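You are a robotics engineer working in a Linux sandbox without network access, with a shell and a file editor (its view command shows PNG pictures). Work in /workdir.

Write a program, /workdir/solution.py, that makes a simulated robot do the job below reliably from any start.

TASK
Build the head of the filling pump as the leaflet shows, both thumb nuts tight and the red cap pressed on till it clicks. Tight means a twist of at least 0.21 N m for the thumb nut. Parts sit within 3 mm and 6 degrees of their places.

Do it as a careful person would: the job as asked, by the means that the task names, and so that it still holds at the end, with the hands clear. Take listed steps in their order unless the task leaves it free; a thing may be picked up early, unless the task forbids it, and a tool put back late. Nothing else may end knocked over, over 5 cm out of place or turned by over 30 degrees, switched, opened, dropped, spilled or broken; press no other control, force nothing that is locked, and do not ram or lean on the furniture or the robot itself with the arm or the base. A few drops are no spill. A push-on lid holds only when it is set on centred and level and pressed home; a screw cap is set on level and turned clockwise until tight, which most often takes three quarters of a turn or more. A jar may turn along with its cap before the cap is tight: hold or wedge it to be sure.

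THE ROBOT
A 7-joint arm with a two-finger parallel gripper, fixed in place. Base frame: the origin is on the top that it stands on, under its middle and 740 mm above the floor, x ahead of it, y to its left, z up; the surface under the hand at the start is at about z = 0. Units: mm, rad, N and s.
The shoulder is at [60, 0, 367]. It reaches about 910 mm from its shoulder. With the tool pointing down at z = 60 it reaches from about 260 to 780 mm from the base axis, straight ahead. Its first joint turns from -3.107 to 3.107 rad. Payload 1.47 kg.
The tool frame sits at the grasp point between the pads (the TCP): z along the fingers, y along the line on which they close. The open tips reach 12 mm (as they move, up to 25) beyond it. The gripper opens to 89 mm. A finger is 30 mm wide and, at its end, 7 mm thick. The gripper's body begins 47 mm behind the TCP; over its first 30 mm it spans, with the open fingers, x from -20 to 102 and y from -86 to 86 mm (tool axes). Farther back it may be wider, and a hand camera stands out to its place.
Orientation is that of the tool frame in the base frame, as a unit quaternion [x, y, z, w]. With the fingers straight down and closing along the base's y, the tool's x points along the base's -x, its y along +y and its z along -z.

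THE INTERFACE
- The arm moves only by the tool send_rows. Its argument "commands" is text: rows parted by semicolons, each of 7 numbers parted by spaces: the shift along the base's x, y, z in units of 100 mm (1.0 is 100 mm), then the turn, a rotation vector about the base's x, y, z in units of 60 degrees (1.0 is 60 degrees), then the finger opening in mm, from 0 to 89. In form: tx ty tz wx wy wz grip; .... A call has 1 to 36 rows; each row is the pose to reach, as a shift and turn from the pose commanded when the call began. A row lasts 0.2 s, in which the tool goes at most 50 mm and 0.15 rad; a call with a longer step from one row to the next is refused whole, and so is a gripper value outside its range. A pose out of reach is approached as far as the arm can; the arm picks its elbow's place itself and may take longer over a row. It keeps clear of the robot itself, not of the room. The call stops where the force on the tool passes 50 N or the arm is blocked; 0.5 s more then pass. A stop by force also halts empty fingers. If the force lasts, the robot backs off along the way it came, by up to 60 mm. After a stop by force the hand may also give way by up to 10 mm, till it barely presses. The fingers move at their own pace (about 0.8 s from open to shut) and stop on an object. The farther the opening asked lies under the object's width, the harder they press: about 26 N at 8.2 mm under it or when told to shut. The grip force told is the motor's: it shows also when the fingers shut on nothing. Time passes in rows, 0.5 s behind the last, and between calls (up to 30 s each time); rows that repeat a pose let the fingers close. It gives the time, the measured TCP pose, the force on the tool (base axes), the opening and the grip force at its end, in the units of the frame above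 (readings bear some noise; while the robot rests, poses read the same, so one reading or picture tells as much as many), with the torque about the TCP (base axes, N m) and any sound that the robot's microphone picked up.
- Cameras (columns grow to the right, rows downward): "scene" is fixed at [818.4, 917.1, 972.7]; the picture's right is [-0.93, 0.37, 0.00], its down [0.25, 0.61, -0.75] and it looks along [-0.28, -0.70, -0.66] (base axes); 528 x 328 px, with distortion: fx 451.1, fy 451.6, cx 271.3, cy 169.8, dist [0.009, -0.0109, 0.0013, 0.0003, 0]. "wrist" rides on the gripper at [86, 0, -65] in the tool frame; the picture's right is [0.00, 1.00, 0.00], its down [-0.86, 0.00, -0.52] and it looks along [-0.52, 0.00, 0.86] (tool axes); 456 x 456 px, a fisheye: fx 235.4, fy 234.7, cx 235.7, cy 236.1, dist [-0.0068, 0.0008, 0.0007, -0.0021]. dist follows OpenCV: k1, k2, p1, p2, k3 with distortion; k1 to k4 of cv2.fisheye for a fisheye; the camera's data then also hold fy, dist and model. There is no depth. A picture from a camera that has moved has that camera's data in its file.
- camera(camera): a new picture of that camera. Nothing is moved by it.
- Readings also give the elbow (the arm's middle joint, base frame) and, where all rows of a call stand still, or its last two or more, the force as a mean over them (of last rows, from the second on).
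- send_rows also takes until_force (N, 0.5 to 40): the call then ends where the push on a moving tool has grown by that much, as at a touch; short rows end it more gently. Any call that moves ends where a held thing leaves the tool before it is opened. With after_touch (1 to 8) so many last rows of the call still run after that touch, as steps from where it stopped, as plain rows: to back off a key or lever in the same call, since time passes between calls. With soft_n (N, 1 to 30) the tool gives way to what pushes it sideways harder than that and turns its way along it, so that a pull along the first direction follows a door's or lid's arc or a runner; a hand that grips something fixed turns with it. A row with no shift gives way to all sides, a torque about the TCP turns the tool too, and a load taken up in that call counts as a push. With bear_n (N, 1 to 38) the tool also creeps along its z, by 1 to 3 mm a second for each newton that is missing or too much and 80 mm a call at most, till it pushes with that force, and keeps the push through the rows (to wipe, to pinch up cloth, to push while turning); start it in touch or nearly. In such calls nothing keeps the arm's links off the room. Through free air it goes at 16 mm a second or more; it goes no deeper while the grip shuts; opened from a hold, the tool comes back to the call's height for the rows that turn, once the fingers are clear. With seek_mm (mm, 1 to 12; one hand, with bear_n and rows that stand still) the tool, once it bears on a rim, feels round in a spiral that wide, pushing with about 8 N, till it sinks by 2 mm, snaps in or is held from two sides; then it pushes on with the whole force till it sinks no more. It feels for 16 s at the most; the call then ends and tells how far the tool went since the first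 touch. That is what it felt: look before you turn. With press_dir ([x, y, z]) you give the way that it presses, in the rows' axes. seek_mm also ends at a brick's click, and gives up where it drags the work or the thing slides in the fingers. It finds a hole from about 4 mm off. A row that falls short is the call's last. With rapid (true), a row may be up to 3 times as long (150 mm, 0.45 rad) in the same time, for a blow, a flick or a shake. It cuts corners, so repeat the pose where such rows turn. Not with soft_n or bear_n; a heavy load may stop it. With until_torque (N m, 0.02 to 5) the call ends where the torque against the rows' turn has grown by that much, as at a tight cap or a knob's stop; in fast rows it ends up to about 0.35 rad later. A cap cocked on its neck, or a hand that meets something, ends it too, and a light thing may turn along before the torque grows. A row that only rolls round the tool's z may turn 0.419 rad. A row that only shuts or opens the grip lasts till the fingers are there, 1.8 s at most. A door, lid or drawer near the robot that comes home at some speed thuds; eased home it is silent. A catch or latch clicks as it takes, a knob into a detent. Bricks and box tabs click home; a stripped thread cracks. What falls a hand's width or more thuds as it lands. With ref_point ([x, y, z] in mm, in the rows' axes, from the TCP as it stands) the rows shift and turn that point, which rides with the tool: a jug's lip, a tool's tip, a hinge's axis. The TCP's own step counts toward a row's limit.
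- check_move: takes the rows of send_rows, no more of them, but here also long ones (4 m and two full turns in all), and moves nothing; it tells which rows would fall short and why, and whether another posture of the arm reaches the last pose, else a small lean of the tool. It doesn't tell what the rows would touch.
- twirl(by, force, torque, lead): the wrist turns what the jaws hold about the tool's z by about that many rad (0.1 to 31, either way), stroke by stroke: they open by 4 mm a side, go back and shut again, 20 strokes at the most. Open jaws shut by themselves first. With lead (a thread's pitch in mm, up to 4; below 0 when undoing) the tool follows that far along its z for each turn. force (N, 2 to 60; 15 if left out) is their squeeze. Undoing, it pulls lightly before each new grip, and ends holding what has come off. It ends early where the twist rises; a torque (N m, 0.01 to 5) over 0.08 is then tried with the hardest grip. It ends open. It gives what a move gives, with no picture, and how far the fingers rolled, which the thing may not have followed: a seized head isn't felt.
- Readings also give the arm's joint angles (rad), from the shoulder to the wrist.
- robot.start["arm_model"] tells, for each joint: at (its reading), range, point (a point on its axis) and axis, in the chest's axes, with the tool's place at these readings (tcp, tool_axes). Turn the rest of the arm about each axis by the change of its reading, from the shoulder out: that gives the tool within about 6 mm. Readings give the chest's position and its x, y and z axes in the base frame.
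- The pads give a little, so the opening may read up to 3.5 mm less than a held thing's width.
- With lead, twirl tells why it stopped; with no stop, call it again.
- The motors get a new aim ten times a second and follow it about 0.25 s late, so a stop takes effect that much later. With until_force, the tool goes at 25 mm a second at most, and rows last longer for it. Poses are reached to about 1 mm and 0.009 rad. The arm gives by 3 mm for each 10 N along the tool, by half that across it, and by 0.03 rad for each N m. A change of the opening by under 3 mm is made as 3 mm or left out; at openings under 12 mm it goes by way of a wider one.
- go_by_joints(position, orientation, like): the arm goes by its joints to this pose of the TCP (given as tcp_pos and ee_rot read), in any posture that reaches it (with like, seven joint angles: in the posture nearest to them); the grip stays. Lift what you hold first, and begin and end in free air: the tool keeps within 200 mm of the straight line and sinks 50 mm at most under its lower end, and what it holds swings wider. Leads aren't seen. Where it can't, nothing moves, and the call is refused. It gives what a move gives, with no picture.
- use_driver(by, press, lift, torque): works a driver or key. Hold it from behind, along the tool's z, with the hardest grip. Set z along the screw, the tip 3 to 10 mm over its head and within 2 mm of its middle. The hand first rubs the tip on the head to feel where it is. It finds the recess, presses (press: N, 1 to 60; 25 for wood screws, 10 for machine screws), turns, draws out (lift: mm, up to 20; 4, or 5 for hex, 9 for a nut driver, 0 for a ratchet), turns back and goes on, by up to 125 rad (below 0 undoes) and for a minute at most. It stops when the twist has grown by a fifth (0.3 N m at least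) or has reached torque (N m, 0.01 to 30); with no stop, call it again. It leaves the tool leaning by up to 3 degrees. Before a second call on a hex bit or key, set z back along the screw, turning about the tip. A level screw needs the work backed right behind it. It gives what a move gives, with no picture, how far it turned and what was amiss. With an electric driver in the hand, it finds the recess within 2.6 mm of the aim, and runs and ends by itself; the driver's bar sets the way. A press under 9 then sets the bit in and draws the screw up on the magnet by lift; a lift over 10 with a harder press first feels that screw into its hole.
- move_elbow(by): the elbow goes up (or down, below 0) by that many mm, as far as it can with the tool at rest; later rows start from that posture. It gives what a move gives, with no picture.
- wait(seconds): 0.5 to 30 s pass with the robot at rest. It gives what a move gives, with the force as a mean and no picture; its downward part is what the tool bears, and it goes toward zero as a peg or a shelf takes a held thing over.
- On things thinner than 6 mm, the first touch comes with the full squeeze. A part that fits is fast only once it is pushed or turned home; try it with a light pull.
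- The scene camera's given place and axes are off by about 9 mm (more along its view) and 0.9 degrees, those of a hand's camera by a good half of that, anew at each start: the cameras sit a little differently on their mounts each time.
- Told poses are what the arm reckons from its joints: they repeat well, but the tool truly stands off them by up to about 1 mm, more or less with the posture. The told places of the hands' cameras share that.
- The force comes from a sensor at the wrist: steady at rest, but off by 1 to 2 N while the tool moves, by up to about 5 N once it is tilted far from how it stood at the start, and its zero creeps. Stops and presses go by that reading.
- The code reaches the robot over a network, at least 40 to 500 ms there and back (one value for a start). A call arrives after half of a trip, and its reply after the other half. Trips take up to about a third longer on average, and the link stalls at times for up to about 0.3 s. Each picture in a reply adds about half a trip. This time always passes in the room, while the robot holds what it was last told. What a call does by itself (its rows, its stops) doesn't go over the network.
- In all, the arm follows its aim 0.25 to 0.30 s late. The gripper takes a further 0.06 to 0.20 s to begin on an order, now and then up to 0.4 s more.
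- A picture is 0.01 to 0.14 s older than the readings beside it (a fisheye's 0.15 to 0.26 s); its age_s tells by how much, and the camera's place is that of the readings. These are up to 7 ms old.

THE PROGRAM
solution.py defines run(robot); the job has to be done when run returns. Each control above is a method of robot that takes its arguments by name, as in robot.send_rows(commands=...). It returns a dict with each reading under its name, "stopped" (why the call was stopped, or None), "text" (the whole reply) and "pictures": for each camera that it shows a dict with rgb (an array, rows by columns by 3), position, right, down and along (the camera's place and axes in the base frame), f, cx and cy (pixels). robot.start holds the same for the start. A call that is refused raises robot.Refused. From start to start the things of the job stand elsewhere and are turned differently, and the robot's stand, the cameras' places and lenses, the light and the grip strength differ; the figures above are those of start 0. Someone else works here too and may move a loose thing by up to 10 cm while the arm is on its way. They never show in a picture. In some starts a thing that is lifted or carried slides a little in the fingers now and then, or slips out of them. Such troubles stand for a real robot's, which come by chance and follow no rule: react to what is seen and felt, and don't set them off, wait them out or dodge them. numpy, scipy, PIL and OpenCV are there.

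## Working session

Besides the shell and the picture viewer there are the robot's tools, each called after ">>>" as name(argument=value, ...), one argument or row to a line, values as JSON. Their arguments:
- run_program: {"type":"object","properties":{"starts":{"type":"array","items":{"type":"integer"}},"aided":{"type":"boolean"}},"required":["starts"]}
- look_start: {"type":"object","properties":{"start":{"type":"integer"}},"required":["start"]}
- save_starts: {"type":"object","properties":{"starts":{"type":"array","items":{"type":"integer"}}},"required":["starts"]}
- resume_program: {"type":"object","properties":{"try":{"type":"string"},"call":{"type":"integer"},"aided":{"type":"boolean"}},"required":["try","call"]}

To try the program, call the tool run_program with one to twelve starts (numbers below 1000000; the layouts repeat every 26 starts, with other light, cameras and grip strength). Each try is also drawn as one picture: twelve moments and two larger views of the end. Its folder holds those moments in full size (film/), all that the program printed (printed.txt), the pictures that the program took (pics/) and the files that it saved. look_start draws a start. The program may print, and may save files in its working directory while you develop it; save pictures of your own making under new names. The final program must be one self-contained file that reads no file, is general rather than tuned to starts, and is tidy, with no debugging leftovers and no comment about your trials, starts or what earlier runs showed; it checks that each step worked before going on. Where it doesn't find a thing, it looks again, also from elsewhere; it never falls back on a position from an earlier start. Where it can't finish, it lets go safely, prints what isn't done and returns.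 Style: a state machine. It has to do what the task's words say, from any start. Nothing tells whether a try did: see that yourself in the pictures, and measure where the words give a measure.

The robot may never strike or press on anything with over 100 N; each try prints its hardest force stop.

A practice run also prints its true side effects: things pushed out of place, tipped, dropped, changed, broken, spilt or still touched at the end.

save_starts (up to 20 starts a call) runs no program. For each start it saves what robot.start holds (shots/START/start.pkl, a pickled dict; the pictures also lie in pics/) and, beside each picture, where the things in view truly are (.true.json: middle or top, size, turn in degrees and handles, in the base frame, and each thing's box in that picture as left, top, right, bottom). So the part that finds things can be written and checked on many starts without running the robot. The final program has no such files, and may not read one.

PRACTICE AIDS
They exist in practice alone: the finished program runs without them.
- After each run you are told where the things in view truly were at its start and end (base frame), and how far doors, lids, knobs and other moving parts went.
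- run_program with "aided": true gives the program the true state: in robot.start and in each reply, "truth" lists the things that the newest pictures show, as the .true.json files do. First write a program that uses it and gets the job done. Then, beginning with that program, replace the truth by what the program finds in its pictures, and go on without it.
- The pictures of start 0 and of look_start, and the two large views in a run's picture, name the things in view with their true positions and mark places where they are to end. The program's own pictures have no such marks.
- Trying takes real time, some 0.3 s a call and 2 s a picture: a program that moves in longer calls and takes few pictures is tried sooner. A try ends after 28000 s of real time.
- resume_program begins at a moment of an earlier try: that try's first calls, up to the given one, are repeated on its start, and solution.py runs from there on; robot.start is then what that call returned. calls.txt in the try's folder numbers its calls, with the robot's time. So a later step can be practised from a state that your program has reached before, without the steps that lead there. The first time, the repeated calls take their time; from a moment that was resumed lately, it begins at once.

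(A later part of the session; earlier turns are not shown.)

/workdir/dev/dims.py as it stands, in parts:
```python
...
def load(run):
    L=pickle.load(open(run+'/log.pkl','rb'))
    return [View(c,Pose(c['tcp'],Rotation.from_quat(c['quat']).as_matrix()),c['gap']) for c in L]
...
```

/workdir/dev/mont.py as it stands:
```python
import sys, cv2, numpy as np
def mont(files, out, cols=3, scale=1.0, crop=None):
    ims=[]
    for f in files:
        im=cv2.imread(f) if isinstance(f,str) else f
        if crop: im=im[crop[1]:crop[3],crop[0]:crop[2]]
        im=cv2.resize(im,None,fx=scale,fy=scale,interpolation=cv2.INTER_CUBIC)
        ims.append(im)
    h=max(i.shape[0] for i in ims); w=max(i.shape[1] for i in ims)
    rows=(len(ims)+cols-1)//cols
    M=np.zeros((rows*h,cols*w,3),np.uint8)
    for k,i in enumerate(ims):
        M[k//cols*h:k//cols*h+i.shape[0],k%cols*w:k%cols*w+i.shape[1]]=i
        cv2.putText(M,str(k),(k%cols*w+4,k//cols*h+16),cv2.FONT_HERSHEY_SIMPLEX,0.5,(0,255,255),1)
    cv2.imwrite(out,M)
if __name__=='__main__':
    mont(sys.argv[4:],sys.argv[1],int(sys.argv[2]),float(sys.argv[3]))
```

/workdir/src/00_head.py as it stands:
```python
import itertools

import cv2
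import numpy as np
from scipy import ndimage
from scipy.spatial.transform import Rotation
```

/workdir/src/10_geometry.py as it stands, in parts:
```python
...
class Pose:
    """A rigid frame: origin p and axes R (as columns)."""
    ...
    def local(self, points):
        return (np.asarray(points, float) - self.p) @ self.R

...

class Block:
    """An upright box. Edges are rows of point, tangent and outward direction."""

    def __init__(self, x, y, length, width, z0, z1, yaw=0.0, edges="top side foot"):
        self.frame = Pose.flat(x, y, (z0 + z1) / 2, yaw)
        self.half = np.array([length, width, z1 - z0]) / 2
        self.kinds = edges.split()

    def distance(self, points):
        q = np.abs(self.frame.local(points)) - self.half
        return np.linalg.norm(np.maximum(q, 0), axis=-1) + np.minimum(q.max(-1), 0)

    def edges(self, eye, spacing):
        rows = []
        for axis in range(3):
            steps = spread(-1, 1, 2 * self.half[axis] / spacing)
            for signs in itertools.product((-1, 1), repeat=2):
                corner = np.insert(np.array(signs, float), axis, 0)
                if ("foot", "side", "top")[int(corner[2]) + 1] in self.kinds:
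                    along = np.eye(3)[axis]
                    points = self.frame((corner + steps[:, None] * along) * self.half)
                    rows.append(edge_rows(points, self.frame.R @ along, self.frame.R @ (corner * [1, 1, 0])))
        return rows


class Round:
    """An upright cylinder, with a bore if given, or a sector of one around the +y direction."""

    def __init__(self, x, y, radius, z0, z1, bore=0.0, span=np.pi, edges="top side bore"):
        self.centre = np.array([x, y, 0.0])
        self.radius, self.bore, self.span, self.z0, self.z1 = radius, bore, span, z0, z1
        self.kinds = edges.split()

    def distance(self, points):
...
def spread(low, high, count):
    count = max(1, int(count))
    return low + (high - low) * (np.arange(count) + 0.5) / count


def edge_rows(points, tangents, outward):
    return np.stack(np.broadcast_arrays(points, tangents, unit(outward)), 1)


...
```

>>> run_program(
  starts=[26,27,28,29,30,31,32,33,34,35,36,37],
  aided=true,
)

```text
start 26: the program ran to its end; ended at 14 s after 11 calls; force stops 0; side effects: none; picture: runs/011_start26/film.png
truly, at the start (base frame, mm): roller pin middle [639.0, 125.0, 26.0], turned -137.0 degrees; pump roller middle [570.0, -76.0, 11.0], turned 112.0 degrees; roller pin middle [610.0, 98.0, 26.0], turned -137.0 degrees; pump roller middle [539.0, 162.0, 11.0], turned 110.0 degrees; roller pin middle [581.0, 71.0, 26.0], turned -137.0 degrees; pump roller middle [556.0, -15.0, 11.0], turned 116.0 degrees; rotor star middle [750.0, 127.0, 9.0], turned -67.0 degrees; curved track middle [104.0, -412.0, 29.0], turned 148.0 degrees; tube guide middle [546.0, 346.0, 21.0], turned -102.0 degrees; pump cover middle [216.0, -177.0, 10.0], turned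 -123.0 degrees; thumb nut middle [364.0, -270.0, 8.0], turned -100.0 degrees; thumb nut middle [461.0, -116.0, 8.0], turned 168.0 degrees; shaft cap middle [375.0, -431.0, 10.0], turned -14.0 degrees; leaflet middle [709.0, -136.0, 133.0], turned -135.0 degrees; pin block middle [610.0, 98.0, 8.0], turned -137.0 degrees
truly, at the end (base frame, mm): roller pin middle [639.0, 125.0, 26.0], turned -137.0 degrees; pump roller middle [570.0, -76.0, 11.0], turned 112.0 degrees; roller pin middle [610.0, 98.0, 26.0], turned -137.0 degrees; pump roller middle [539.0, 162.0, 11.0], turned 110.0 degrees; roller pin middle [581.0, 71.0, 26.0], turned -137.0 degrees; pump roller middle [556.0, -15.0, 11.0], turned 116.0 degrees; rotor star middle [750.0, 127.0, 9.0], turned -67.0 degrees; curved track middle [104.0, -412.0, 29.0], turned 148.0 degrees; tube guide middle [546.0, 346.0, 21.0], turned -102.0 degrees; pump cover middle [216.0, -177.0, 10.0], turned -123.0 degrees; thumb nut middle [364.0, -270.0, 8.0], turned -100.0 degrees; shaft cap middle [375.0, -431.0, 10.0], turned -14.0 degrees
3.5 None [-0.   -0.   -0.    0.    0.01 -0.   -0.01]
5.7 None [-0.03 -0.    0.03 -0.    0.02  0.   -0.01]
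7.7 None [-0.02  0.    0.02 -0.    0.01  0.   -0.01]
9.9 None [-0. -0. -0.  0.  0.  0.  0.]
12.0 None [ 0.02 -0.   -0.02 -0.   -0.01  0.01  0.01]
14.0 None [ 0.03 -0.   -0.03  0.   -0.02  0.    0.01]

start 27: the program ran to its end; ended at 17 s after 11 calls; force stops 0; side effects: none; picture: runs/011_start27/film.png
truly, at the start (base frame, mm): roller pin middle [525.0, 98.0, 26.0], turned -165.0 degrees; pump roller middle [691.0, 171.0, 11.0], turned 49.0 degrees; roller pin middle [486.0, 87.0, 26.0], turned -165.0 degrees; pump roller middle [674.0, 19.0, 11.0], turned -67.0 degrees; roller pin middle [448.0, 77.0, 26.0], turned -165.0 degrees; pump roller middle [762.0, 38.0, 11.0], turned -67.0 degrees; rotor star middle [827.0, 84.0, 9.0], turned -151.0 degrees; curved track middle [164.0, -284.0, 29.0], turned -131.0 degrees; tube guide middle [552.0, -89.0, 21.0], turned 62.0 degrees; pump cover middle [266.0, -349.0, 10.0], turned -134.0 degrees; thumb nut middle [168.0, -98.0, 8.0], turned 136.0 degrees; thumb nut middle [16.0, -230.0, 8.0], turned 39.0 degrees; shaft cap middle [74.0, -420.0, 10.0], turned -114.0 degrees; pin block middle [486.0, 87.0, 8.0], turned -165.0 degrees
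truly, at the end (base frame, mm): roller pin middle [525.0, 98.0, 26.0], turned -165.0 degrees; pump roller middle [691.0, 171.0, 11.0], turned 49.0 degrees; roller pin middle [486.0, 87.0, 26.0], turned -165.0 degrees; pump roller middle [674.0, 19.0, 11.0], turned -67.0 degrees; roller pin middle [448.0, 77.0, 26.0], turned -165.0 degrees; pump roller middle [762.0, 38.0, 11.0], turned -67.0 degrees; rotor star middle [827.0, 84.0, 9.0], turned -151.0 degrees; curved track middle [164.0, -284.0, 29.0], turned -131.0 degrees; tube guide middle [552.0, -89.0, 21.0], turned 62.0 degrees; pump cover middle [266.0, -349.0, 10.0], turned -134.0 degrees; thumb nut middle [168.0, -98.0, 8.0], turned 136.0 degrees; thumb nut middle [16.0, -230.0, 8.0], turned 39.0 degrees; shaft cap middle [74.0, -420.0, 10.0], turned -114.0 degrees
3.7 None [ 0.01 -0.   -0.01 -0.   -0.    0.    0.  ]
6.2 None [ 0.03 -0.   -0.03 -0.   -0.02  0.    0.01]
8.6 None [ 0.01 -0.   -0.01  0.   -0.01 -0.    0.01]
11.2 None [-0.   -0.    0.01 -0.   -0.    0.    0.  ]
13.6 None [-0.02 -0.    0.02 -0.    0.01  0.   -0.  ]
16.0 None [-0.03  0.    0.03 -0.    0.02  0.   -0.01]

start 28: the program ran to its end; ended at 14 s after 11 calls; force stops 0; side effects: none; picture: runs/011_start28/film.png
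truly, at the start (base frame, mm): roller pin middle [541.0, 81.0, 26.0], turned -131.0 degrees; pump roller middle [436.0, -154.0, 11.0], turned 51.0 degrees; roller pin middle [515.0, 50.0, 26.0], turned -131.0 degrees; pump roller middle [467.0, 85.0, 11.0], turned -129.0 degrees; roller pin middle [489.0, 20.0, 26.0], turned -131.0 degrees; pump roller middle [631.0, 111.0, 11.0], turned 101.0 degrees; rotor star middle [706.0, 68.0, 9.0], turned 81.0 degrees; curved track middle [178.0, -210.0, 29.0], turned -132.0 degrees; tube guide middle [683.0, 227.0, 21.0], turned 130.0 degrees; pump cover middle [244.0, -308.0, 10.0], turned -133.0 degrees; thumb nut middle [362.0, -213.0, 8.0], turned -25.0 degrees; shaft cap middle [187.0, -437.0, 10.0], turned 4.0 degrees; pin block middle [515.0, 50.0, 8.0], turned -131.0 degrees; leaflet middle [507.0, -304.0, 133.0], turned -136.0 degrees
truly, at the end (base frame, mm): roller pin middle [541.0, 81.0, 26.0], turned -131.0 degrees; pump roller middle [436.0, -154.0, 11.0], turned 51.0 degrees; roller pin middle [515.0, 50.0, 26.0], turned -131.0 degrees; pump roller middle [467.0, 85.0, 11.0], turned -129.0 degrees; roller pin middle [489.0, 20.0, 26.0], turned -131.0 degrees; pump roller middle [631.0, 111.0, 11.0], turned 101.0 degrees; rotor star middle [706.0, 68.0, 9.0], turned 81.0 degrees; curved track middle [178.0, -210.0, 29.0], turned -132.0 degrees; tube guide middle [683.0, 227.0, 21.0], turned 130.0 degrees; pump cover middle [244.0, -308.0, 10.0], turned -133.0 degrees; shaft cap middle [187.0, -437.0, 10.0], turned 4.0 degrees
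3.4 None [-0.  0.  0. -0.  0.  0.  0.]
5.6 None [-0.03  0.    0.03 -0.    0.02  0.01 -0.02]
7.2 None [-0.01 -0.    0.01 -0.    0.01  0.   -0.01]
9.6 None [ 0.01  0.   -0.01 -0.    0.    0.    0.  ]
11.3 None [ 0.02  0.   -0.02 -0.   -0.01  0.    0.01]
13.7 None [ 0.04 -0.   -0.03  0.   -0.02 -0.    0.02]

start 29: the program ran to its end; ended at 12 s after 11 calls; force stops 0; side effects: none; picture: runs/011_start29/film.png
truly, at the start (base frame, mm): roller pin middle [431.0, 608.0, 26.0], turned -105.0 degrees; pump roller middle [535.0, 682.0, 11.0], turned 102.0 degrees; roller pin middle [421.0, 570.0, 26.0], turned -105.0 degrees; pump roller middle [472.0, 299.0, 11.0], turned -155.0 degrees; roller pin middle [411.0, 531.0, 26.0], turned -105.0 degrees; pump roller middle [246.0, 347.0, 11.0], turned 114.0 degrees; rotor star middle [243.0, 686.0, 9.0], turned -87.0 degrees; curved track middle [168.0, 307.0, 29.0], turned -81.0 degrees; tube guide middle [460.0, 728.0, 21.0], turned -40.0 degrees; pump cover middle [550.0, 53.0, 10.0], turned -14.0 degrees; thumb nut middle [205.0, -138.0, 8.0], turned -2.0 degrees; thumb nut middle [373.0, -131.0, 8.0], turned 0.0 degrees; shaft cap middle [298.0, 53.0, 10.0], turned -160.0 degrees; leaflet middle [633.0, 390.0, 133.0], turned -97.0 degrees; pin block middle [421.0, 570.0, 8.0], turned -105.0 degrees
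truly, at the end (base frame, mm): roller pin middle [431.0, 608.0, 26.0], turned -105.0 degrees; pump roller middle [535.0, 682.0, 11.0], turned 102.0 degrees; roller pin middle [421.0, 570.0, 26.0], turned -105.0 degrees; roller pin middle [411.0, 531.0, 26.0], turned -105.0 degrees; pump roller middle [246.0, 347.0, 11.0], turned 114.0 degrees; rotor star middle [243.0, 686.0, 9.0], turned -87.0 degrees; curved track middle [168.0, 307.0, 29.0], turned -81.0 degrees; tube guide middle [460.0, 728.0, 21.0], turned -40.0 degrees; pump cover middle [550.0, 53.0, 10.0], turned -14.0 degrees; thumb nut middle [205.0, -138.0, 8.0], turned -2.0 degrees; thumb nut middle [373.0, -131.0, 8.0], turned 0.0 degrees; shaft cap middle [298.0, 53.0, 10.0], turned -160.0 degrees
3.4 None [ 0.02  0.   -0.02 -0.   -0.02  0.    0.02]
4.9 None [ 0.03 -0.   -0.03  0.   -0.02 -0.    0.02]
6.6 None [ 0.01  0.   -0.01 -0.   -0.01  0.01  0.01]
8.5 None [-0. -0.  0.  0.  0. -0. -0.]
10.3 None [-0.02 -0.    0.02  0.    0.01 -0.   -0.01]
12.2 None [-0.03  0.    0.03 -0.    0.02  0.01 -0.01]

start 30: the program ran to its end; ended at 13 s after 11 calls; force stops 0; side effects: none; picture: runs/011_start30/film.png
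truly, at the start (base frame, mm): roller pin middle [612.0, 278.0, 26.0], turned -124.0 degrees; pump roller middle [534.0, 382.0, 11.0], turned 103.0 degrees; roller pin middle [590.0, 244.0, 26.0], turned -124.0 degrees; pump roller middle [523.0, -89.0, 11.0], turned -48.0 degrees; roller pin middle [568.0, 211.0, 26.0], turned -124.0 degrees; pump roller middle [518.0, 161.0, 11.0], turned -37.0 degrees; rotor star middle [722.0, 150.0, 9.0], turned -76.0 degrees; curved track middle [188.0, -398.0, 29.0], turned -37.0 degrees; tube guide middle [387.0, 161.0, 21.0], turned 162.0 degrees; pump cover middle [341.0, -107.0, 10.0], turned -42.0 degrees; thumb nut middle [253.0, -328.0, 8.0], turned -151.0 degrees; thumb nut middle [458.0, -172.0, 8.0], turned 124.0 degrees; shaft cap middle [269.0, -204.0, 10.0], turned 91.0 degrees; leaflet middle [718.0, -106.0, 133.0], turned -136.0 degrees
truly, at the end (base frame, mm): roller pin middle [612.0, 278.0, 26.0], turned -124.0 degrees; pump roller middle [534.0, 382.0, 11.0], turned 103.0 degrees; roller pin middle [590.0, 244.0, 26.0], turned -124.0 degrees; pump roller middle [523.0, -89.0, 11.0], turned -48.0 degrees; roller pin middle [568.0, 211.0, 26.0], turned -124.0 degrees; pump roller middle [518.0, 161.0, 11.0], turned -37.0 degrees; rotor star middle [722.0, 150.0, 9.0], turned -76.0 degrees; curved track middle [188.0, -398.0, 29.0], turned -37.0 degrees; tube guide middle [387.0, 161.0, 21.0], turned 162.0 degrees; pump cover middle [341.0, -107.0, 10.0], turned -42.0 degrees; thumb nut middle [253.0, -328.0, 8.0], turned -151.0 degrees; thumb nut middle [458.0, -172.0, 8.0], turned 124.0 degrees; shaft cap middle [269.0, -204.0, 10.0], turned 91.0 degrees
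3.8 None [-0.  0.  0. -0. -0.  0. -0.]
6.1 None [ 0.03 -0.   -0.03  0.   -0.02 -0.    0.02]
7.8 None [ 0.01 -0.   -0.01 -0.   -0.01  0.    0.01]
9.4 None [-0. -0.  0. -0.  0.  0.  0.]
11.2 None [-0.02 -0.    0.02 -0.    0.01  0.   -0.01]
13.1 None [-0.04 -0.    0.04  0.    0.02 -0.   -0.01]

start 31: the program ran to its end; ended at 17 s after 11 calls; force stops 0; side effects: none; picture: runs/011_start31/film.png
truly, at the start (base frame, mm): roller pin middle [611.0, 46.0, 26.0], turned -118.0 degrees; pump roller middle [316.0, -6.0, 11.0], turned 150.0 degrees; roller pin middle [592.0, 11.0, 26.0], turned -118.0 degrees; pump roller middle [424.0, 107.0, 11.0], turned -42.0 degrees; roller pin middle [573.0, -24.0, 26.0], turned -118.0 degrees; pump roller middle [526.0, 53.0, 11.0], turned 33.0 degrees; rotor star middle [759.0, 329.0, 9.0], turned 92.0 degrees; curved track middle [206.0, -141.0, 29.0], turned -171.0 degrees; tube guide middle [709.0, 187.0, 21.0], turned -26.0 degrees; pump cover middle [328.0, -290.0, 10.0], turned -152.0 degrees; thumb nut middle [23.0, -241.0, 8.0], turned -176.0 degrees; thumb nut middle [424.0, -461.0, 8.0], turned -150.0 degrees; shaft cap middle [137.0, -311.0, 10.0], turned 158.0 degrees; pin block middle [592.0, 11.0, 8.0], turned -118.0 degrees
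truly, at the end (base frame, mm): roller pin middle [611.0, 46.0, 26.0], turned -118.0 degrees; pump roller middle [316.0, -6.0, 11.0], turned 150.0 degrees; roller pin middle [592.0, 11.0, 26.0], turned -118.0 degrees; pump roller middle [424.0, 107.0, 11.0], turned -42.0 degrees; rotor star middle [759.0, 329.0, 9.0], turned 92.0 degrees; curved track middle [206.0, -141.0, 29.0], turned -171.0 degrees; tube guide middle [709.0, 187.0, 21.0], turned -26.0 degrees; pump cover middle [328.0, -290.0, 10.0], turned -152.0 degrees; thumb nut middle [23.0, -241.0, 8.0], turned -176.0 degrees; thumb nut middle [424.0, -461.0, 8.0], turned -150.0 degrees; shaft cap middle [137.0, -311.0, 10.0], turned 158.0 degrees
3.8 None [-0.01  0.    0.01 -0.    0.    0.01 -0.  ]
5.9 None [ 0.03 -0.   -0.03 -0.   -0.02  0.    0.01]
8.1 None [ 0.01 -0.   -0.01  0.   -0.01 -0.    0.01]
11.1 None [-0.  0.  0. -0.  0.  0.  0.]
13.3 None [-0.03  0.    0.02 -0.    0.01  0.   -0.01]
16.4 None [-0.04 -0.    0.03 -0.    0.02  0.   -0.02]

start 32: the program ran to its end; ended at 15 s after 11 calls; force stops 0; side effects: none; picture: runs/011_start32/film.png
truly, at the start (base frame, mm): roller pin middle [325.0, 307.0, 26.0], turned -74.0 degrees; pump roller middle [426.0, 1.0, 11.0], turned -24.0 degrees; roller pin middle [336.0, 269.0, 26.0], turned -74.0 degrees; pump roller middle [133.0, 576.0, 11.0], turned -52.0 degrees; roller pin middle [347.0, 231.0, 26.0], turned -74.0 degrees; pump roller middle [253.0, 218.0, 11.0], turned -12.0 degrees; rotor star middle [429.0, 367.0, 9.0], turned 129.0 degrees; curved track middle [186.0, -169.0, 29.0], turned -122.0 degrees; tube guide middle [117.0, 290.0, 21.0], turned -44.0 degrees; pump cover middle [376.0, -142.0,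 10.0], turned 93.0 degrees; thumb nut middle [521.0, -261.0, 8.0], turned -104.0 degrees; thumb nut middle [345.0, -289.0, 8.0], turned -37.0 degrees; shaft cap middle [469.0, -342.0, 10.0], turned -87.0 degrees; leaflet middle [571.0, 62.0, 133.0], turned -92.0 degrees
truly, at the end (base frame, mm): roller pin middle [325.0, 307.0, 26.0], turned -74.0 degrees; roller pin middle [336.0, 269.0, 26.0], turned -74.0 degrees; pump roller middle [133.0, 576.0, 11.0], turned -52.0 degrees; roller pin middle [347.0, 231.0, 26.0], turned -74.0 degrees; pump roller middle [253.0, 218.0, 11.0], turned -12.0 degrees; rotor star middle [429.0, 367.0, 9.0], turned 129.0 degrees; curved track middle [186.0, -169.0, 29.0], turned -122.0 degrees; tube guide middle [117.0, 290.0, 21.0], turned -44.0 degrees; pump cover middle [376.0, -142.0, 10.0], turned 93.0 degrees; thumb nut middle [521.0, -261.0, 8.0], turned -104.0 degrees; thumb nut middle [345.0, -289.0, 8.0], turned -37.0 degrees; shaft cap middle [469.0, -342.0, 10.0], turned -87.0 degrees
3.5 None [ 0.  0. -0. -0. -0.  0.  0.]
5.7 None [ 0.03 -0.   -0.03  0.   -0.02 -0.    0.01]
7.5 None [ 0.01  0.   -0.01 -0.   -0.01  0.01  0.01]
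10.1 None [-0. -0.  0.  0.  0.  0. -0.]
12.8 None [-0.02  0.    0.02 -0.    0.01  0.01 -0.01]
14.6 None [-0.04 -0.    0.04  0.    0.02 -0.   -0.02]

start 33: the program ran to its end; ended at 16 s after 11 calls; force stops 0; side effects: none; picture: runs/011_start33/film.png
truly, at the start (base frame, mm): roller pin middle [380.0, 398.0, 26.0], turned -83.0 degrees; pump roller middle [478.0, 278.0, 11.0], turned 84.0 degrees; roller pin middle [385.0, 358.0, 26.0], turned -83.0 degrees; pump roller middle [522.0, 467.0, 11.0], turned -67.0 degrees; roller pin middle [390.0, 318.0, 26.0], turned -83.0 degrees; pump roller middle [484.0, 172.0, 11.0], turned -37.0 degrees; rotor star middle [483.0, 362.0, 9.0], turned -34.0 degrees; curved track middle [327.0, -77.0, 29.0], turned -99.0 degrees; tube guide middle [308.0, 653.0, 21.0], turned -50.0 degrees; pump cover middle [550.0, -189.0, 10.0], turned -76.0 degrees; thumb nut middle [221.0, 183.0, 8.0], turned -165.0 degrees; thumb nut middle [464.0, 65.0, 8.0], turned -85.0 degrees; shaft cap middle [428.0, -261.0, 10.0], turned 98.0 degrees; leaflet middle [654.0, 156.0, 133.0], turned -88.0 degrees
truly, at the end (base frame, mm): roller pin middle [380.0, 398.0, 26.0], turned -83.0 degrees; pump roller middle [478.0, 278.0, 11.0], turned 84.0 degrees; roller pin middle [385.0, 358.0, 26.0], turned -83.0 degrees; pump roller middle [522.0, 467.0, 11.0], turned -67.0 degrees; roller pin middle [390.0, 318.0, 26.0], turned -83.0 degrees; pump roller middle [484.0, 172.0, 11.0], turned -37.0 degrees; rotor star middle [483.0, 362.0, 9.0], turned -34.0 degrees; curved track middle [327.0, -77.0, 29.0], turned -99.0 degrees; tube guide middle [308.0, 653.0, 21.0], turned -50.0 degrees; pump cover middle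 [550.0, -189.0, 10.0], turned -76.0 degrees; thumb nut middle [221.0, 183.0, 8.0], turned -165.0 degrees; thumb nut middle [464.0, 65.0, 8.0], turned -85.0 degrees; shaft cap middle [428.0, -261.0, 10.0], turned 98.0 degrees
3.8 None [-0.01 -0.    0.01 -0.   -0.    0.    0.  ]
6.3 None [ 0.03 -0.   -0.03  0.   -0.02 -0.    0.02]
8.4 None [ 0.01 -0.   -0.01  0.   -0.01 -0.    0.01]
10.7 None [-0.    0.    0.   -0.01 -0.    0.01  0.  ]
13.0 None [-0.02  0.    0.02 -0.    0.01  0.01 -0.01]
15.2 None [-0.04  0.    0.04 -0.    0.02  0.01 -0.02]

start 34: the program ran to its end; ended at 16 s after 11 calls; force stops 0; side effects: none; picture: runs/011_start34/film.png
truly, at the start (base frame, mm): roller pin middle [632.0, 157.0, 26.0], turned -131.0 degrees; pump roller middle [555.0, -34.0, 11.0], turned -140.0 degrees; roller pin middle [605.0, 127.0, 26.0], turned -131.0 degrees; pump roller middle [596.0, 321.0, 11.0], turned -36.0 degrees; roller pin middle [579.0, 97.0, 26.0], turned -131.0 degrees; pump roller middle [786.0, 94.0, 11.0], turned 83.0 degrees; rotor star middle [492.0, 308.0, 9.0], turned -71.0 degrees; curved track middle [155.0, -180.0, 29.0], turned -158.0 degrees; tube guide middle [690.0, 55.0, 21.0], turned 24.0 degrees; pump cover middle [349.0, -286.0, 10.0], turned -140.0 degrees; thumb nut middle [201.0, -416.0, 8.0], turned 7.0 degrees; thumb nut middle [298.0, -420.0, 8.0], turned -1.0 degrees; shaft cap middle [175.0, -334.0, 10.0], turned 104.0 degrees; leaflet middle [641.0, -270.0, 133.0], turned -138.0 degrees
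truly, at the end (base frame, mm): roller pin middle [632.0, 157.0, 26.0], turned -131.0 degrees; pump roller middle [555.0, -34.0, 11.0], turned -140.0 degrees; roller pin middle [605.0, 127.0, 26.0], turned -131.0 degrees; pump roller middle [596.0, 321.0, 11.0], turned -36.0 degrees; roller pin middle [579.0, 97.0, 26.0], turned -131.0 degrees; pump roller middle [786.0, 94.0, 11.0], turned 83.0 degrees; rotor star middle [492.0, 308.0, 9.0], turned -71.0 degrees; curved track middle [155.0, -180.0, 29.0], turned -158.0 degrees; tube guide middle [690.0, 55.0, 21.0], turned 24.0 degrees; pump cover middle [349.0, -286.0, 10.0], turned -140.0 degrees; thumb nut middle [201.0, -416.0, 8.0], turned 7.0 degrees; thumb nut middle [298.0, -420.0, 8.0], turned -1.0 degrees; shaft cap middle [175.0, -334.0, 10.0], turned 104.0 degrees
3.4 None [-0. -0.  0. -0.  0.  0. -0.]
5.6 None [-0.03 -0.    0.03 -0.    0.02  0.   -0.02]
7.7 None [-0.01 -0.    0.01 -0.    0.02  0.   -0.02]
10.5 None [ 0.  0. -0. -0. -0.  0.  0.]
13.4 None [ 0.02 -0.   -0.01 -0.   -0.01  0.01  0.01]
15.5 None [ 0.03  0.   -0.04 -0.   -0.01  0.    0.01]

start 35: the program ran to its end; ended at 16 s after 11 calls; force stops 0; side effects: none; picture: runs/011_start35/film.png
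truly, at the start (base frame, mm): roller pin middle [422.0, 223.0, 26.0], turned -73.0 degrees; pump roller middle [214.0, 149.0, 11.0], turned 95.0 degrees; roller pin middle [434.0, 184.0, 26.0], turned -73.0 degrees; pump roller middle [520.0, -121.0, 11.0], turned -90.0 degrees; roller pin middle [445.0, 146.0, 26.0], turned -73.0 degrees; pump roller middle [344.0, 132.0, 11.0], turned -63.0 degrees; rotor star middle [512.0, 364.0, 9.0], turned -27.0 degrees; curved track middle [187.0, -265.0, 29.0], turned -78.0 degrees; tube guide middle [186.0, 426.0, 21.0], turned 170.0 degrees; pump cover middle [416.0, -349.0, 10.0], turned -68.0 degrees; thumb nut middle [244.0, -44.0, 8.0], turned -106.0 degrees; thumb nut middle [270.0, -356.0, 8.0], turned -97.0 degrees; shaft cap middle [552.0, -377.0, 10.0], turned 152.0 degrees
truly, at the end (base frame, mm): roller pin middle [422.0, 223.0, 26.0], turned -73.0 degrees; pump roller middle [214.0, 149.0, 11.0], turned 95.0 degrees; roller pin middle [434.0, 184.0, 26.0], turned -73.0 degrees; pump roller middle [520.0, -121.0, 11.0], turned -90.0 degrees; roller pin middle [445.0, 146.0, 26.0], turned -73.0 degrees; pump roller middle [344.0, 132.0, 11.0], turned -63.0 degrees; rotor star middle [512.0, 364.0, 9.0], turned -27.0 degrees; curved track middle [187.0, -265.0, 29.0], turned -78.0 degrees; tube guide middle [186.0, 426.0, 21.0], turned 170.0 degrees; pump cover middle [416.0, -349.0, 10.0], turned -68.0 degrees; thumb nut middle [244.0, -44.0, 8.0], turned -106.0 degrees; thumb nut middle [270.0, -356.0, 8.0], turned -97.0 degrees; shaft cap middle [552.0, -377.0, 10.0], turned 152.0 degrees
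3.4 None [-0.01  0.    0.01 -0.    0.    0.   -0.  ]
5.1 None [-0.03 -0.    0.03  0.    0.03 -0.   -0.02]
7.7 None [-0.01 -0.    0.01 -0.    0.01  0.   -0.01]
10.3 None [ 0.   -0.   -0.    0.    0.   -0.   -0.01]
12.8 None [ 0.02  0.   -0.02 -0.   -0.01  0.    0.01]
15.3 None [ 0.03 -0.   -0.03  0.   -0.02 -0.    0.01]

start 36: the program ran to its end; ended at 17 s after 11 calls; force stops 0; side effects: none; picture: runs/011_start36/film.png
truly, at the start (base frame, mm): roller pin middle [651.0, 132.0, 26.0], turned -135.0 degrees; pump roller middle [527.0, 183.0, 11.0], turned 139.0 degrees; roller pin middle [623.0, 103.0, 26.0], turned -135.0 degrees; pump roller middle [767.0, 78.0, 11.0], turned 139.0 degrees; roller pin middle [594.0, 75.0, 26.0], turned -135.0 degrees; pump roller middle [688.0, 290.0, 11.0], turned -179.0 degrees; rotor star middle [602.0, -18.0, 9.0], turned 145.0 degrees; curved track middle [209.0, -167.0, 29.0], turned -141.0 degrees; tube guide middle [459.0, 111.0, 21.0], turned -35.0 degrees; pump cover middle [286.0, -287.0, 10.0], turned -129.0 degrees; thumb nut middle [165.0, -411.0, 8.0], turned -39.0 degrees; thumb nut middle [38.0, -258.0, 8.0], turned -120.0 degrees; shaft cap middle [329.0, -455.0, 10.0], turned 145.0 degrees; pin block middle [623.0, 103.0, 8.0], turned -135.0 degrees
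truly, at the end (base frame, mm): roller pin middle [651.0, 132.0, 26.0], turned -135.0 degrees; pump roller middle [527.0, 183.0, 11.0], turned 139.0 degrees; roller pin middle [623.0, 103.0, 26.0], turned -135.0 degrees; pump roller middle [767.0, 78.0, 11.0], turned 139.0 degrees; roller pin middle [594.0, 75.0, 26.0], turned -135.0 degrees; rotor star middle [602.0, -18.0, 9.0], turned 145.0 degrees; curved track middle [209.0, -167.0, 29.0], turned -141.0 degrees; tube guide middle [459.0, 111.0, 21.0], turned -35.0 degrees; pump cover middle [286.0, -287.0, 10.0], turned -129.0 degrees; thumb nut middle [165.0, -411.0, 8.0], turned -39.0 degrees; thumb nut middle [38.0, -258.0, 8.0], turned -120.0 degrees; shaft cap middle [329.0, -455.0, 10.0], turned 145.0 degrees
3.9 None [ 0.  0.  0. -0. -0.  0.  0.]
6.2 None [ 0.03 -0.   -0.03  0.   -0.02  0.    0.01]
8.7 None [ 0.01 -0.   -0.01  0.   -0.01 -0.    0.01]
11.3 None [-0.   -0.    0.01  0.   -0.01 -0.    0.01]
13.9 None [-0.02 -0.    0.02 -0.    0.01  0.   -0.01]
16.6 None [-0.04 -0.    0.04  0.    0.02 -0.   -0.02]

start 37: the program ran to its end; ended at 16 s after 11 calls; force stops 0; side effects: none; picture: runs/011_start37/film.png
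truly, at the start (base frame, mm): roller pin middle [694.0, 12.0, 26.0], turned -146.0 degrees; pump roller middle [727.0, 95.0, 11.0], turned -67.0 degrees; roller pin middle [661.0, -11.0, 26.0], turned -146.0 degrees; pump roller middle [692.0, 409.0, 11.0], turned 143.0 degrees; roller pin middle [627.0, -33.0, 26.0], turned -146.0 degrees; pump roller middle [435.0, 165.0, 11.0], turned 48.0 degrees; rotor star middle [635.0, 287.0, 9.0], turned 96.0 degrees; curved track middle [265.0, 25.0, 29.0], turned -111.0 degrees; tube guide middle [642.0, 147.0, 21.0], turned 83.0 degrees; pump cover middle [316.0, -443.0, 10.0], turned -128.0 degrees; thumb nut middle [410.0, -109.0, 8.0], turned -37.0 degrees; thumb nut middle [258.0, -191.0, 8.0], turned -139.0 degrees; shaft cap middle [137.0, -252.0, 10.0], turned 102.0 degrees; leaflet middle [675.0, -222.0, 133.0], turned -137.0 degrees
truly, at the end (base frame, mm): roller pin middle [694.0, 12.0, 26.0], turned -146.0 degrees; pump roller middle [727.0, 95.0, 11.0], turned -67.0 degrees; roller pin middle [661.0, -11.0, 26.0], turned -146.0 degrees; pump roller middle [692.0, 409.0, 11.0], turned 143.0 degrees; pump roller middle [435.0, 165.0, 11.0], turned 48.0 degrees; rotor star middle [635.0, 287.0, 9.0], turned 96.0 degrees; curved track middle [265.0, 25.0, 29.0], turned -111.0 degrees; tube guide middle [642.0, 147.0, 21.0], turned 83.0 degrees; pump cover middle [316.0, -443.0, 10.0], turned -128.0 degrees; thumb nut middle [258.0, -191.0, 8.0], turned -139.0 degrees; shaft cap middle [137.0, -252.0, 10.0], turned 102.0 degrees
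3.8 None [-0.01 -0.    0.01 -0.    0.01  0.    0.  ]
5.9 None [-0.04 -0.    0.03  0.    0.02 -0.   -0.01]
8.2 None [-0.02  0.    0.02 -0.    0.01  0.   -0.01]
10.6 None [ 0.   -0.   -0.    0.    0.01 -0.   -0.01]
13.1 None [ 0.01 -0.   -0.01 -0.   -0.01  0.    0.01]
15.5 None [ 0.03  0.   -0.03 -0.   -0.02  0.    0.02]
```

```bash
cd /workdir
python - <<'E'
import sys; sys.path.insert(0,'dev')
import pickle; from mont import mont
ims=[]
for s in (26,29):
    L=pickle.load(open(f'runs/011_start{s}/log.pkl','rb'))
    ims+=[L[i]['rgb'][...,::-1].copy() for i in (1,2,3,4,5,6)]
mont(ims,'v/a.png',3,0.95)
E
```

```text
(no output)
```

View /workdir/v/a.png

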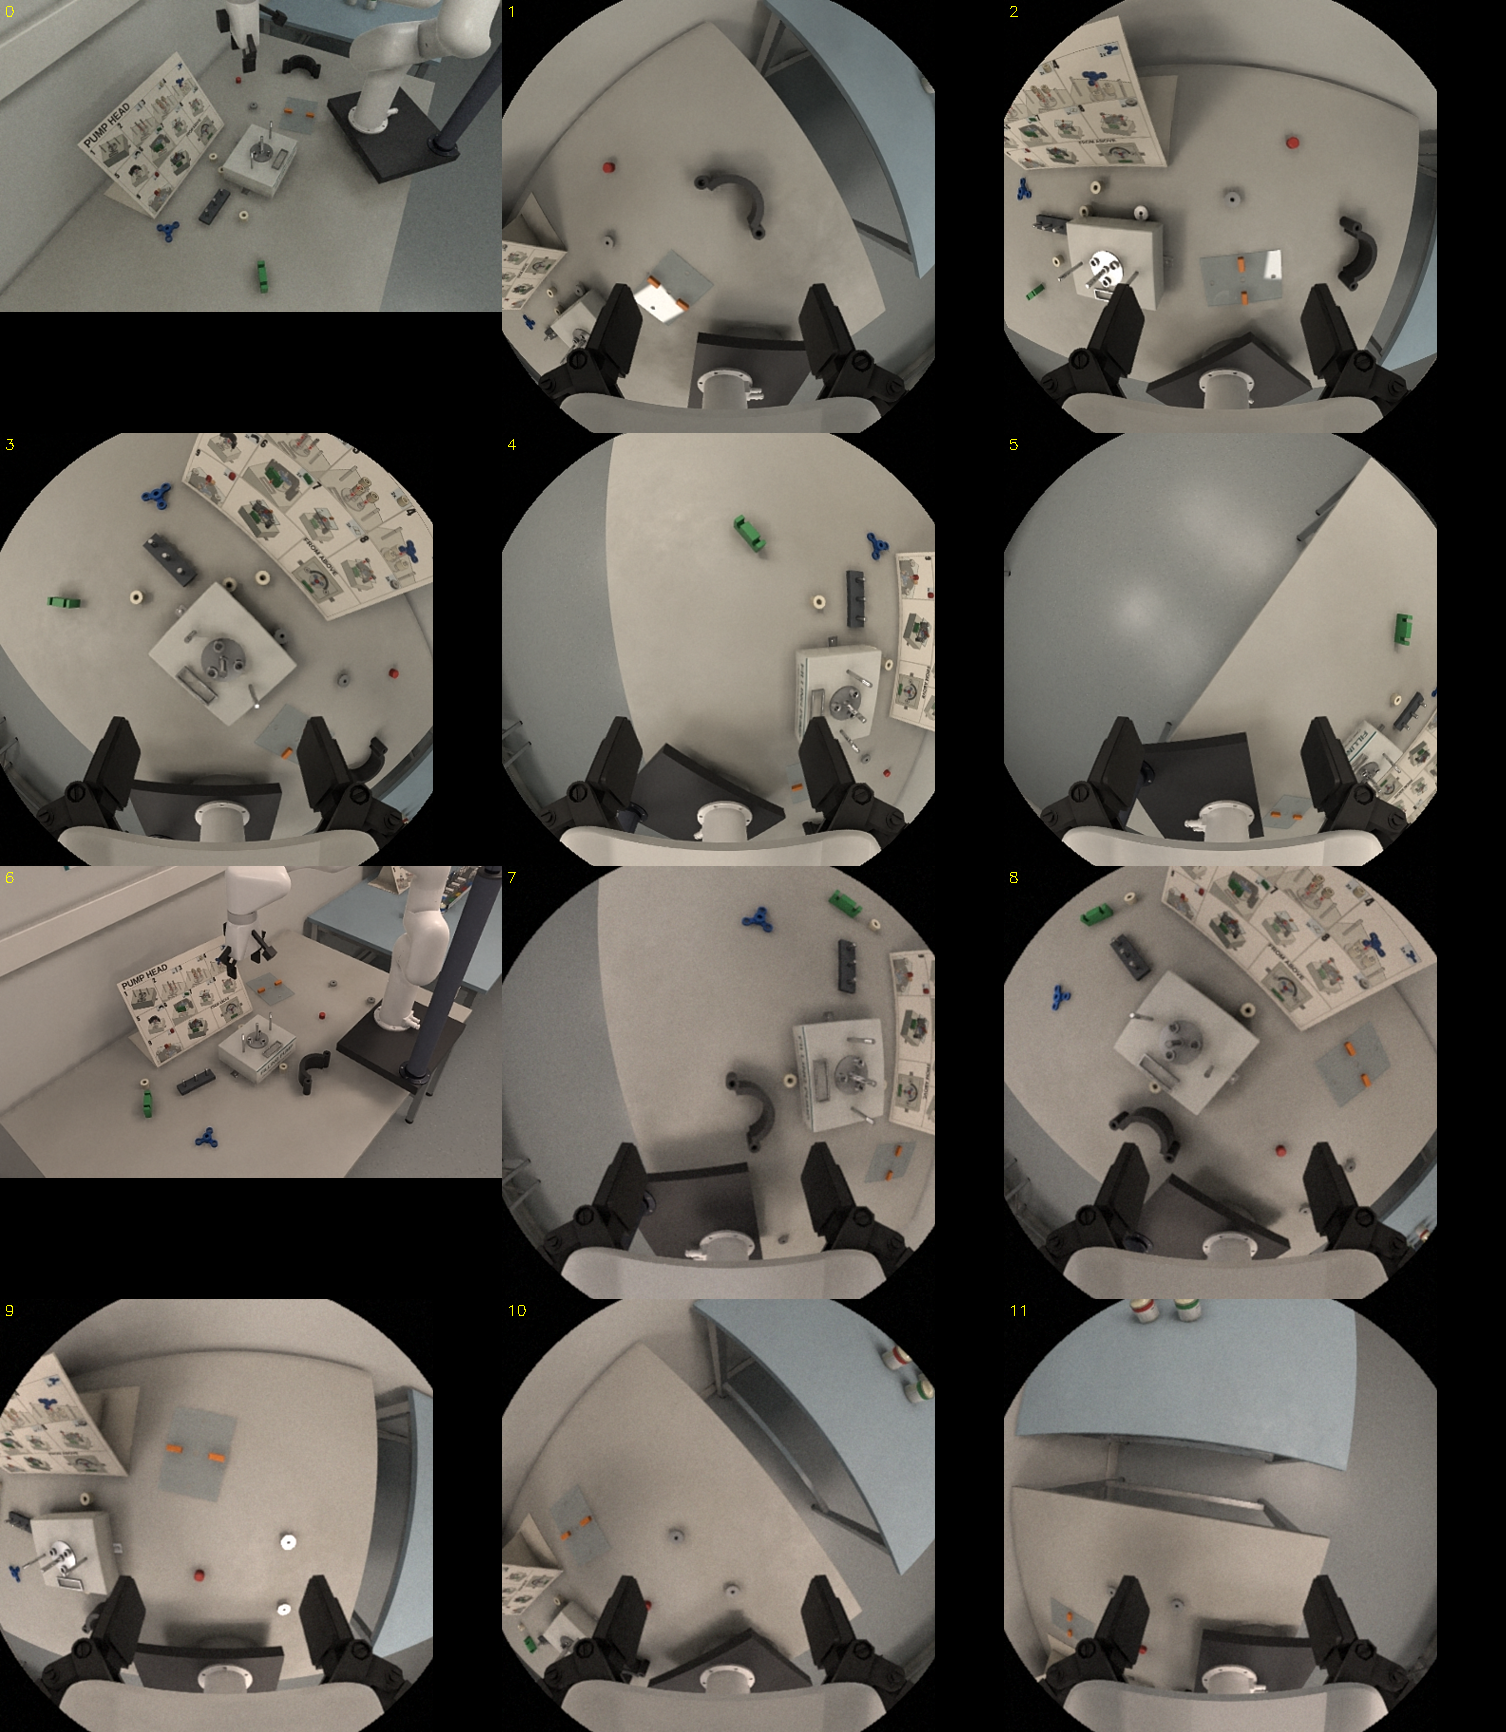

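```bash
cd /workdir; python - <<'E'
s=open('src/10_geometry.py').read()
a=s.index('class Block:'); b=s.index('class Round:')
s=s[:a]+'''class Block:
    """A box between these limits on the axes of a frame; `edges` names those that pictures show."""

    def __init__(self, xs, ys, zs, frame=Pose(), edges="top side foot"):
        low, high = np.sort([xs, ys, zs]).T
        self.frame = frame @ Pose((low + high) / 2)
        self.half = (high - low) / 2
        self.kinds = edges.split()

    def distance(self, points):
        q = np.abs(self.frame.local(points)) - self.half
        return np.linalg.norm(np.maximum(q, 0), axis=-1) + np.minimum(q.max(-1), 0)

    def span(self, start, ways):
        """Where lines from a start enter and leave it, in lengths of their ways."""
        start, ways = self.frame.local(start), ways @ self.frame.R + 1e-9
        a, b = (-self.half - start) / ways, (self.half - start) / ways
        return np.minimum(a, b).max(-1), np.maximum(a, b).min(-1)

    def edges(self, eye, spacing, kinds):
        rows = []
        for axis in range(3):
            steps = spread(-1, 1, 2 * self.half[axis] / spacing)
            for signs in itertools.product((-1, 1), repeat=2):
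                corner = np.insert(np.array(signs, float), axis, 0)
                if ("foot", "side", "top")[int(corner[2]) + 1] in kinds:
                    along = np.eye(3)[axis]
                    points = self.frame((corner + steps[:, None] * along) * self.half)
                    rows.append(edge_rows(points, self.frame.R @ along, self.frame.R @ corner))
        return rows


'''+s[b:]
open('/tmp/g.py','w').write(s)
E
sed -n 1,60p dev/dims.py; python -c "
import pickle
L=pickle.load(open('runs/011_start26/log.pkl','rb'))
print({k:(v if k not in('rgb','truth') else None) for k,v in L[3].items()}); print(L[3]['truth'][:2])
print([t for t in L[3]['truth'] if t['name'] in ('leaflet','curved track','rotor star')])"
```

```text
import sys,pickle; sys.path.insert(0,'dev')
exec(''.join(open('src/'+f).read() for f in ('00_head.py','10_geometry.py','20_view.py')))
from mont import mont
from scipy.optimize import least_squares
import builtins
def load(run):
    L=pickle.load(open(run+'/log.pkl','rb'))
    return [View(c,Pose(c['tcp'],Rotation.from_quat(c['quat']).as_matrix()),c['gap']) for c in L]
def free(v,uv):
    ok=(uv[...,1]<280)|((uv[...,0]>160)&(uv[...,0]<310)&(uv[...,1]<385))
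    return ok&(np.linalg.norm(uv-235,axis=-1)<225)&(uv.min(-1)>4)&(uv.max(-1)<451)
_sp=spread; CNT=[]; MODE=[None]
def spread(lo,hi,c):
    if MODE[0]=='rec': CNT.append(c)
    elif MODE[0] is not None: c=MODE[0].pop(0)
    return _sp(lo,hi,c)
def fitdims(make,P,fixed,views,mount,freemount,reaches=(6,4,3,2,2,1.5),out='v/a.png',zoom=3,cols=3,show=None):
    P=dict(P); keys=[k for k in P if k not in fixed]; mount=np.array(mount,float)
    for reach in reaches:
        obs=[]
        for v in views:
            v.correct(mount); pose=Pose.flat(P['X'],P['Y'],P.get('Z',0),P['A']); sh=make(P); eye=pose.local(v.pose.p)
            MODE[0]='rec'; CNT.clear(); E=sh.edges(eye); cnt=list(CNT); MODE[0]=None
            uv=v.pixels(pose(E[:,0])); t=v.pixels(pose(E[:,0]+0.1*E[:,1]))-uv
            ok=sh.outer(E)&~sh.hides(E[:,0],eye)&free(v,uv)
            n=unit(t)@np.array([[0,1],[-1,0]])
            off,st=v.find_edges(uv,n,reach)
            ok&=st>3
            obs.append((v,eye,cnt,ok,(uv+n*off[:,None])[ok],n[ok],np.minimum(st[ok]/15,1)))
        x0=np.array([P[k] for k in keys]+(list(mount) if freemount else []))
        def res(x):
            Q=dict(P); Q.update(zip(keys,x)); m=x[len(keys):] if freemount else mount
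            pose=Pose.flat(Q['X'],Q['Y'],Q.get('Z',0),Q['A']); sh=make(Q); r=[]
            for v,eye,cnt,ok,tg,n,w in obs:
                MODE[0]=list(cnt); E=sh.edges(eye); MODE[0]=None
                r.append(((v.pixels(pose(E[ok,0]),v.told.nudged(m))-tg)*n).sum(1)*w)
            r.append((x-x0)*0.02)
            return np.concatenate(r)
        s=least_squares(res,x0,loss='cauchy',f_scale=reach/5,x_scale='jac',max_nfev=8)
        P.update(zip(keys,s.x))
        if freemount: mount=s.x[len(keys):]
    print({k:round(float(v),2 if k!='A' else 4) for k,v in P.items()},'mount',np.round(mount,4),'med',np.median(np.abs(s.fun)).round(3))
    ims=[]
    for v,eye,cnt,ok,tg,n,w in (obs if show is None else [obs[i] for i in show]):
        v.correct(mount); pose=Pose.flat(P['X'],P['Y'],P.get('Z',0),P['A']); sh=make(P); E=sh.edges(eye); E=E[sh.outer(E)&~sh.hides(E[:,0],eye)]
        uv=v.pixels(pose(E[:,0])); lo=np.maximum(uv.min(0)-12,0).astype(int); hi=(uv.max(0)+12).astype(int)
        im=cv2.resize(v.rgb[lo[1]:hi[1],lo[0]:hi[0],::-1].astype(np.uint8),None,fx=zoom,fy=zoom,interpolation=cv2.INTER_CUBIC)
        for p in (uv-lo+0.5)*zoom-0.5: cv2.circle(im,(int(round(p[0])),int(round(p[1]))),1,(0,255,255),-1)
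        ims.append(im)
    if out: mont(ims,out,cols,1)
    return P,mount,ims
{'position': array([ 407.4, -290.4,  431.9]), 'right': array([-0.6402, -0.7682,  0.0029]), 'down': array([-0.7451,  0.6218,  0.241 ]), 'along': array([-0.1869,  0.1521, -0.9706]), 'f': 235.4, 'cx': 235.7, 'cy': 236.1, 'fy': 234.7, 'dist': array([-0.0068,  0.0008,  0.0007, -0.0021]), 'model': 'fisheye', 'age_s': 0.228, 'rgb': None, 'tcp': [358.9, -249.9, 344.8], 'quat': [0.93, -0.336, 0.142, 0.05], 'gap': 88.7, 'truth': None}
[{'name': 'roller pin', 'centre': [639.0, 125.0, 26.0], 'size': [10.0, 10.0, 44.0], 'yaw': -137.0, 'tilt': 0, 'foot_top_z': [4.0, 48.0]}, {'name': 'pump roller', 'centre': [570.0, -76.0, 11.0], 'size': [26.0, 26.0, 22.0], 'yaw': 112.0, 'tilt': 0, 'foot_top_z': [0.0, 22.0]}]
[{'name': 'rotor star', 'centre': [750.0, 127.0, 9.0], 'size': [64.0, 58.0, 18.0], 'yaw': -67.0, 'tilt': 0, 'foot_top_z': [0.0, 18.0]}, {'name': 'curved track', 'centre': [104.0, -412.0, 29.0], 'size': [156.0, 69.0, 58.0], 'yaw': 148.0, 'tilt': 0, 'foot_top_z': [0.0, 58.0]}, {'name': 'leaflet', 'centre': [709.0, -136.0, 133.0], 'size': [420.0, 193.0, 265.0], 'yaw': -135.0, 'tilt': 0, 'foot_top_z': [0.0, 265.0]}]
```

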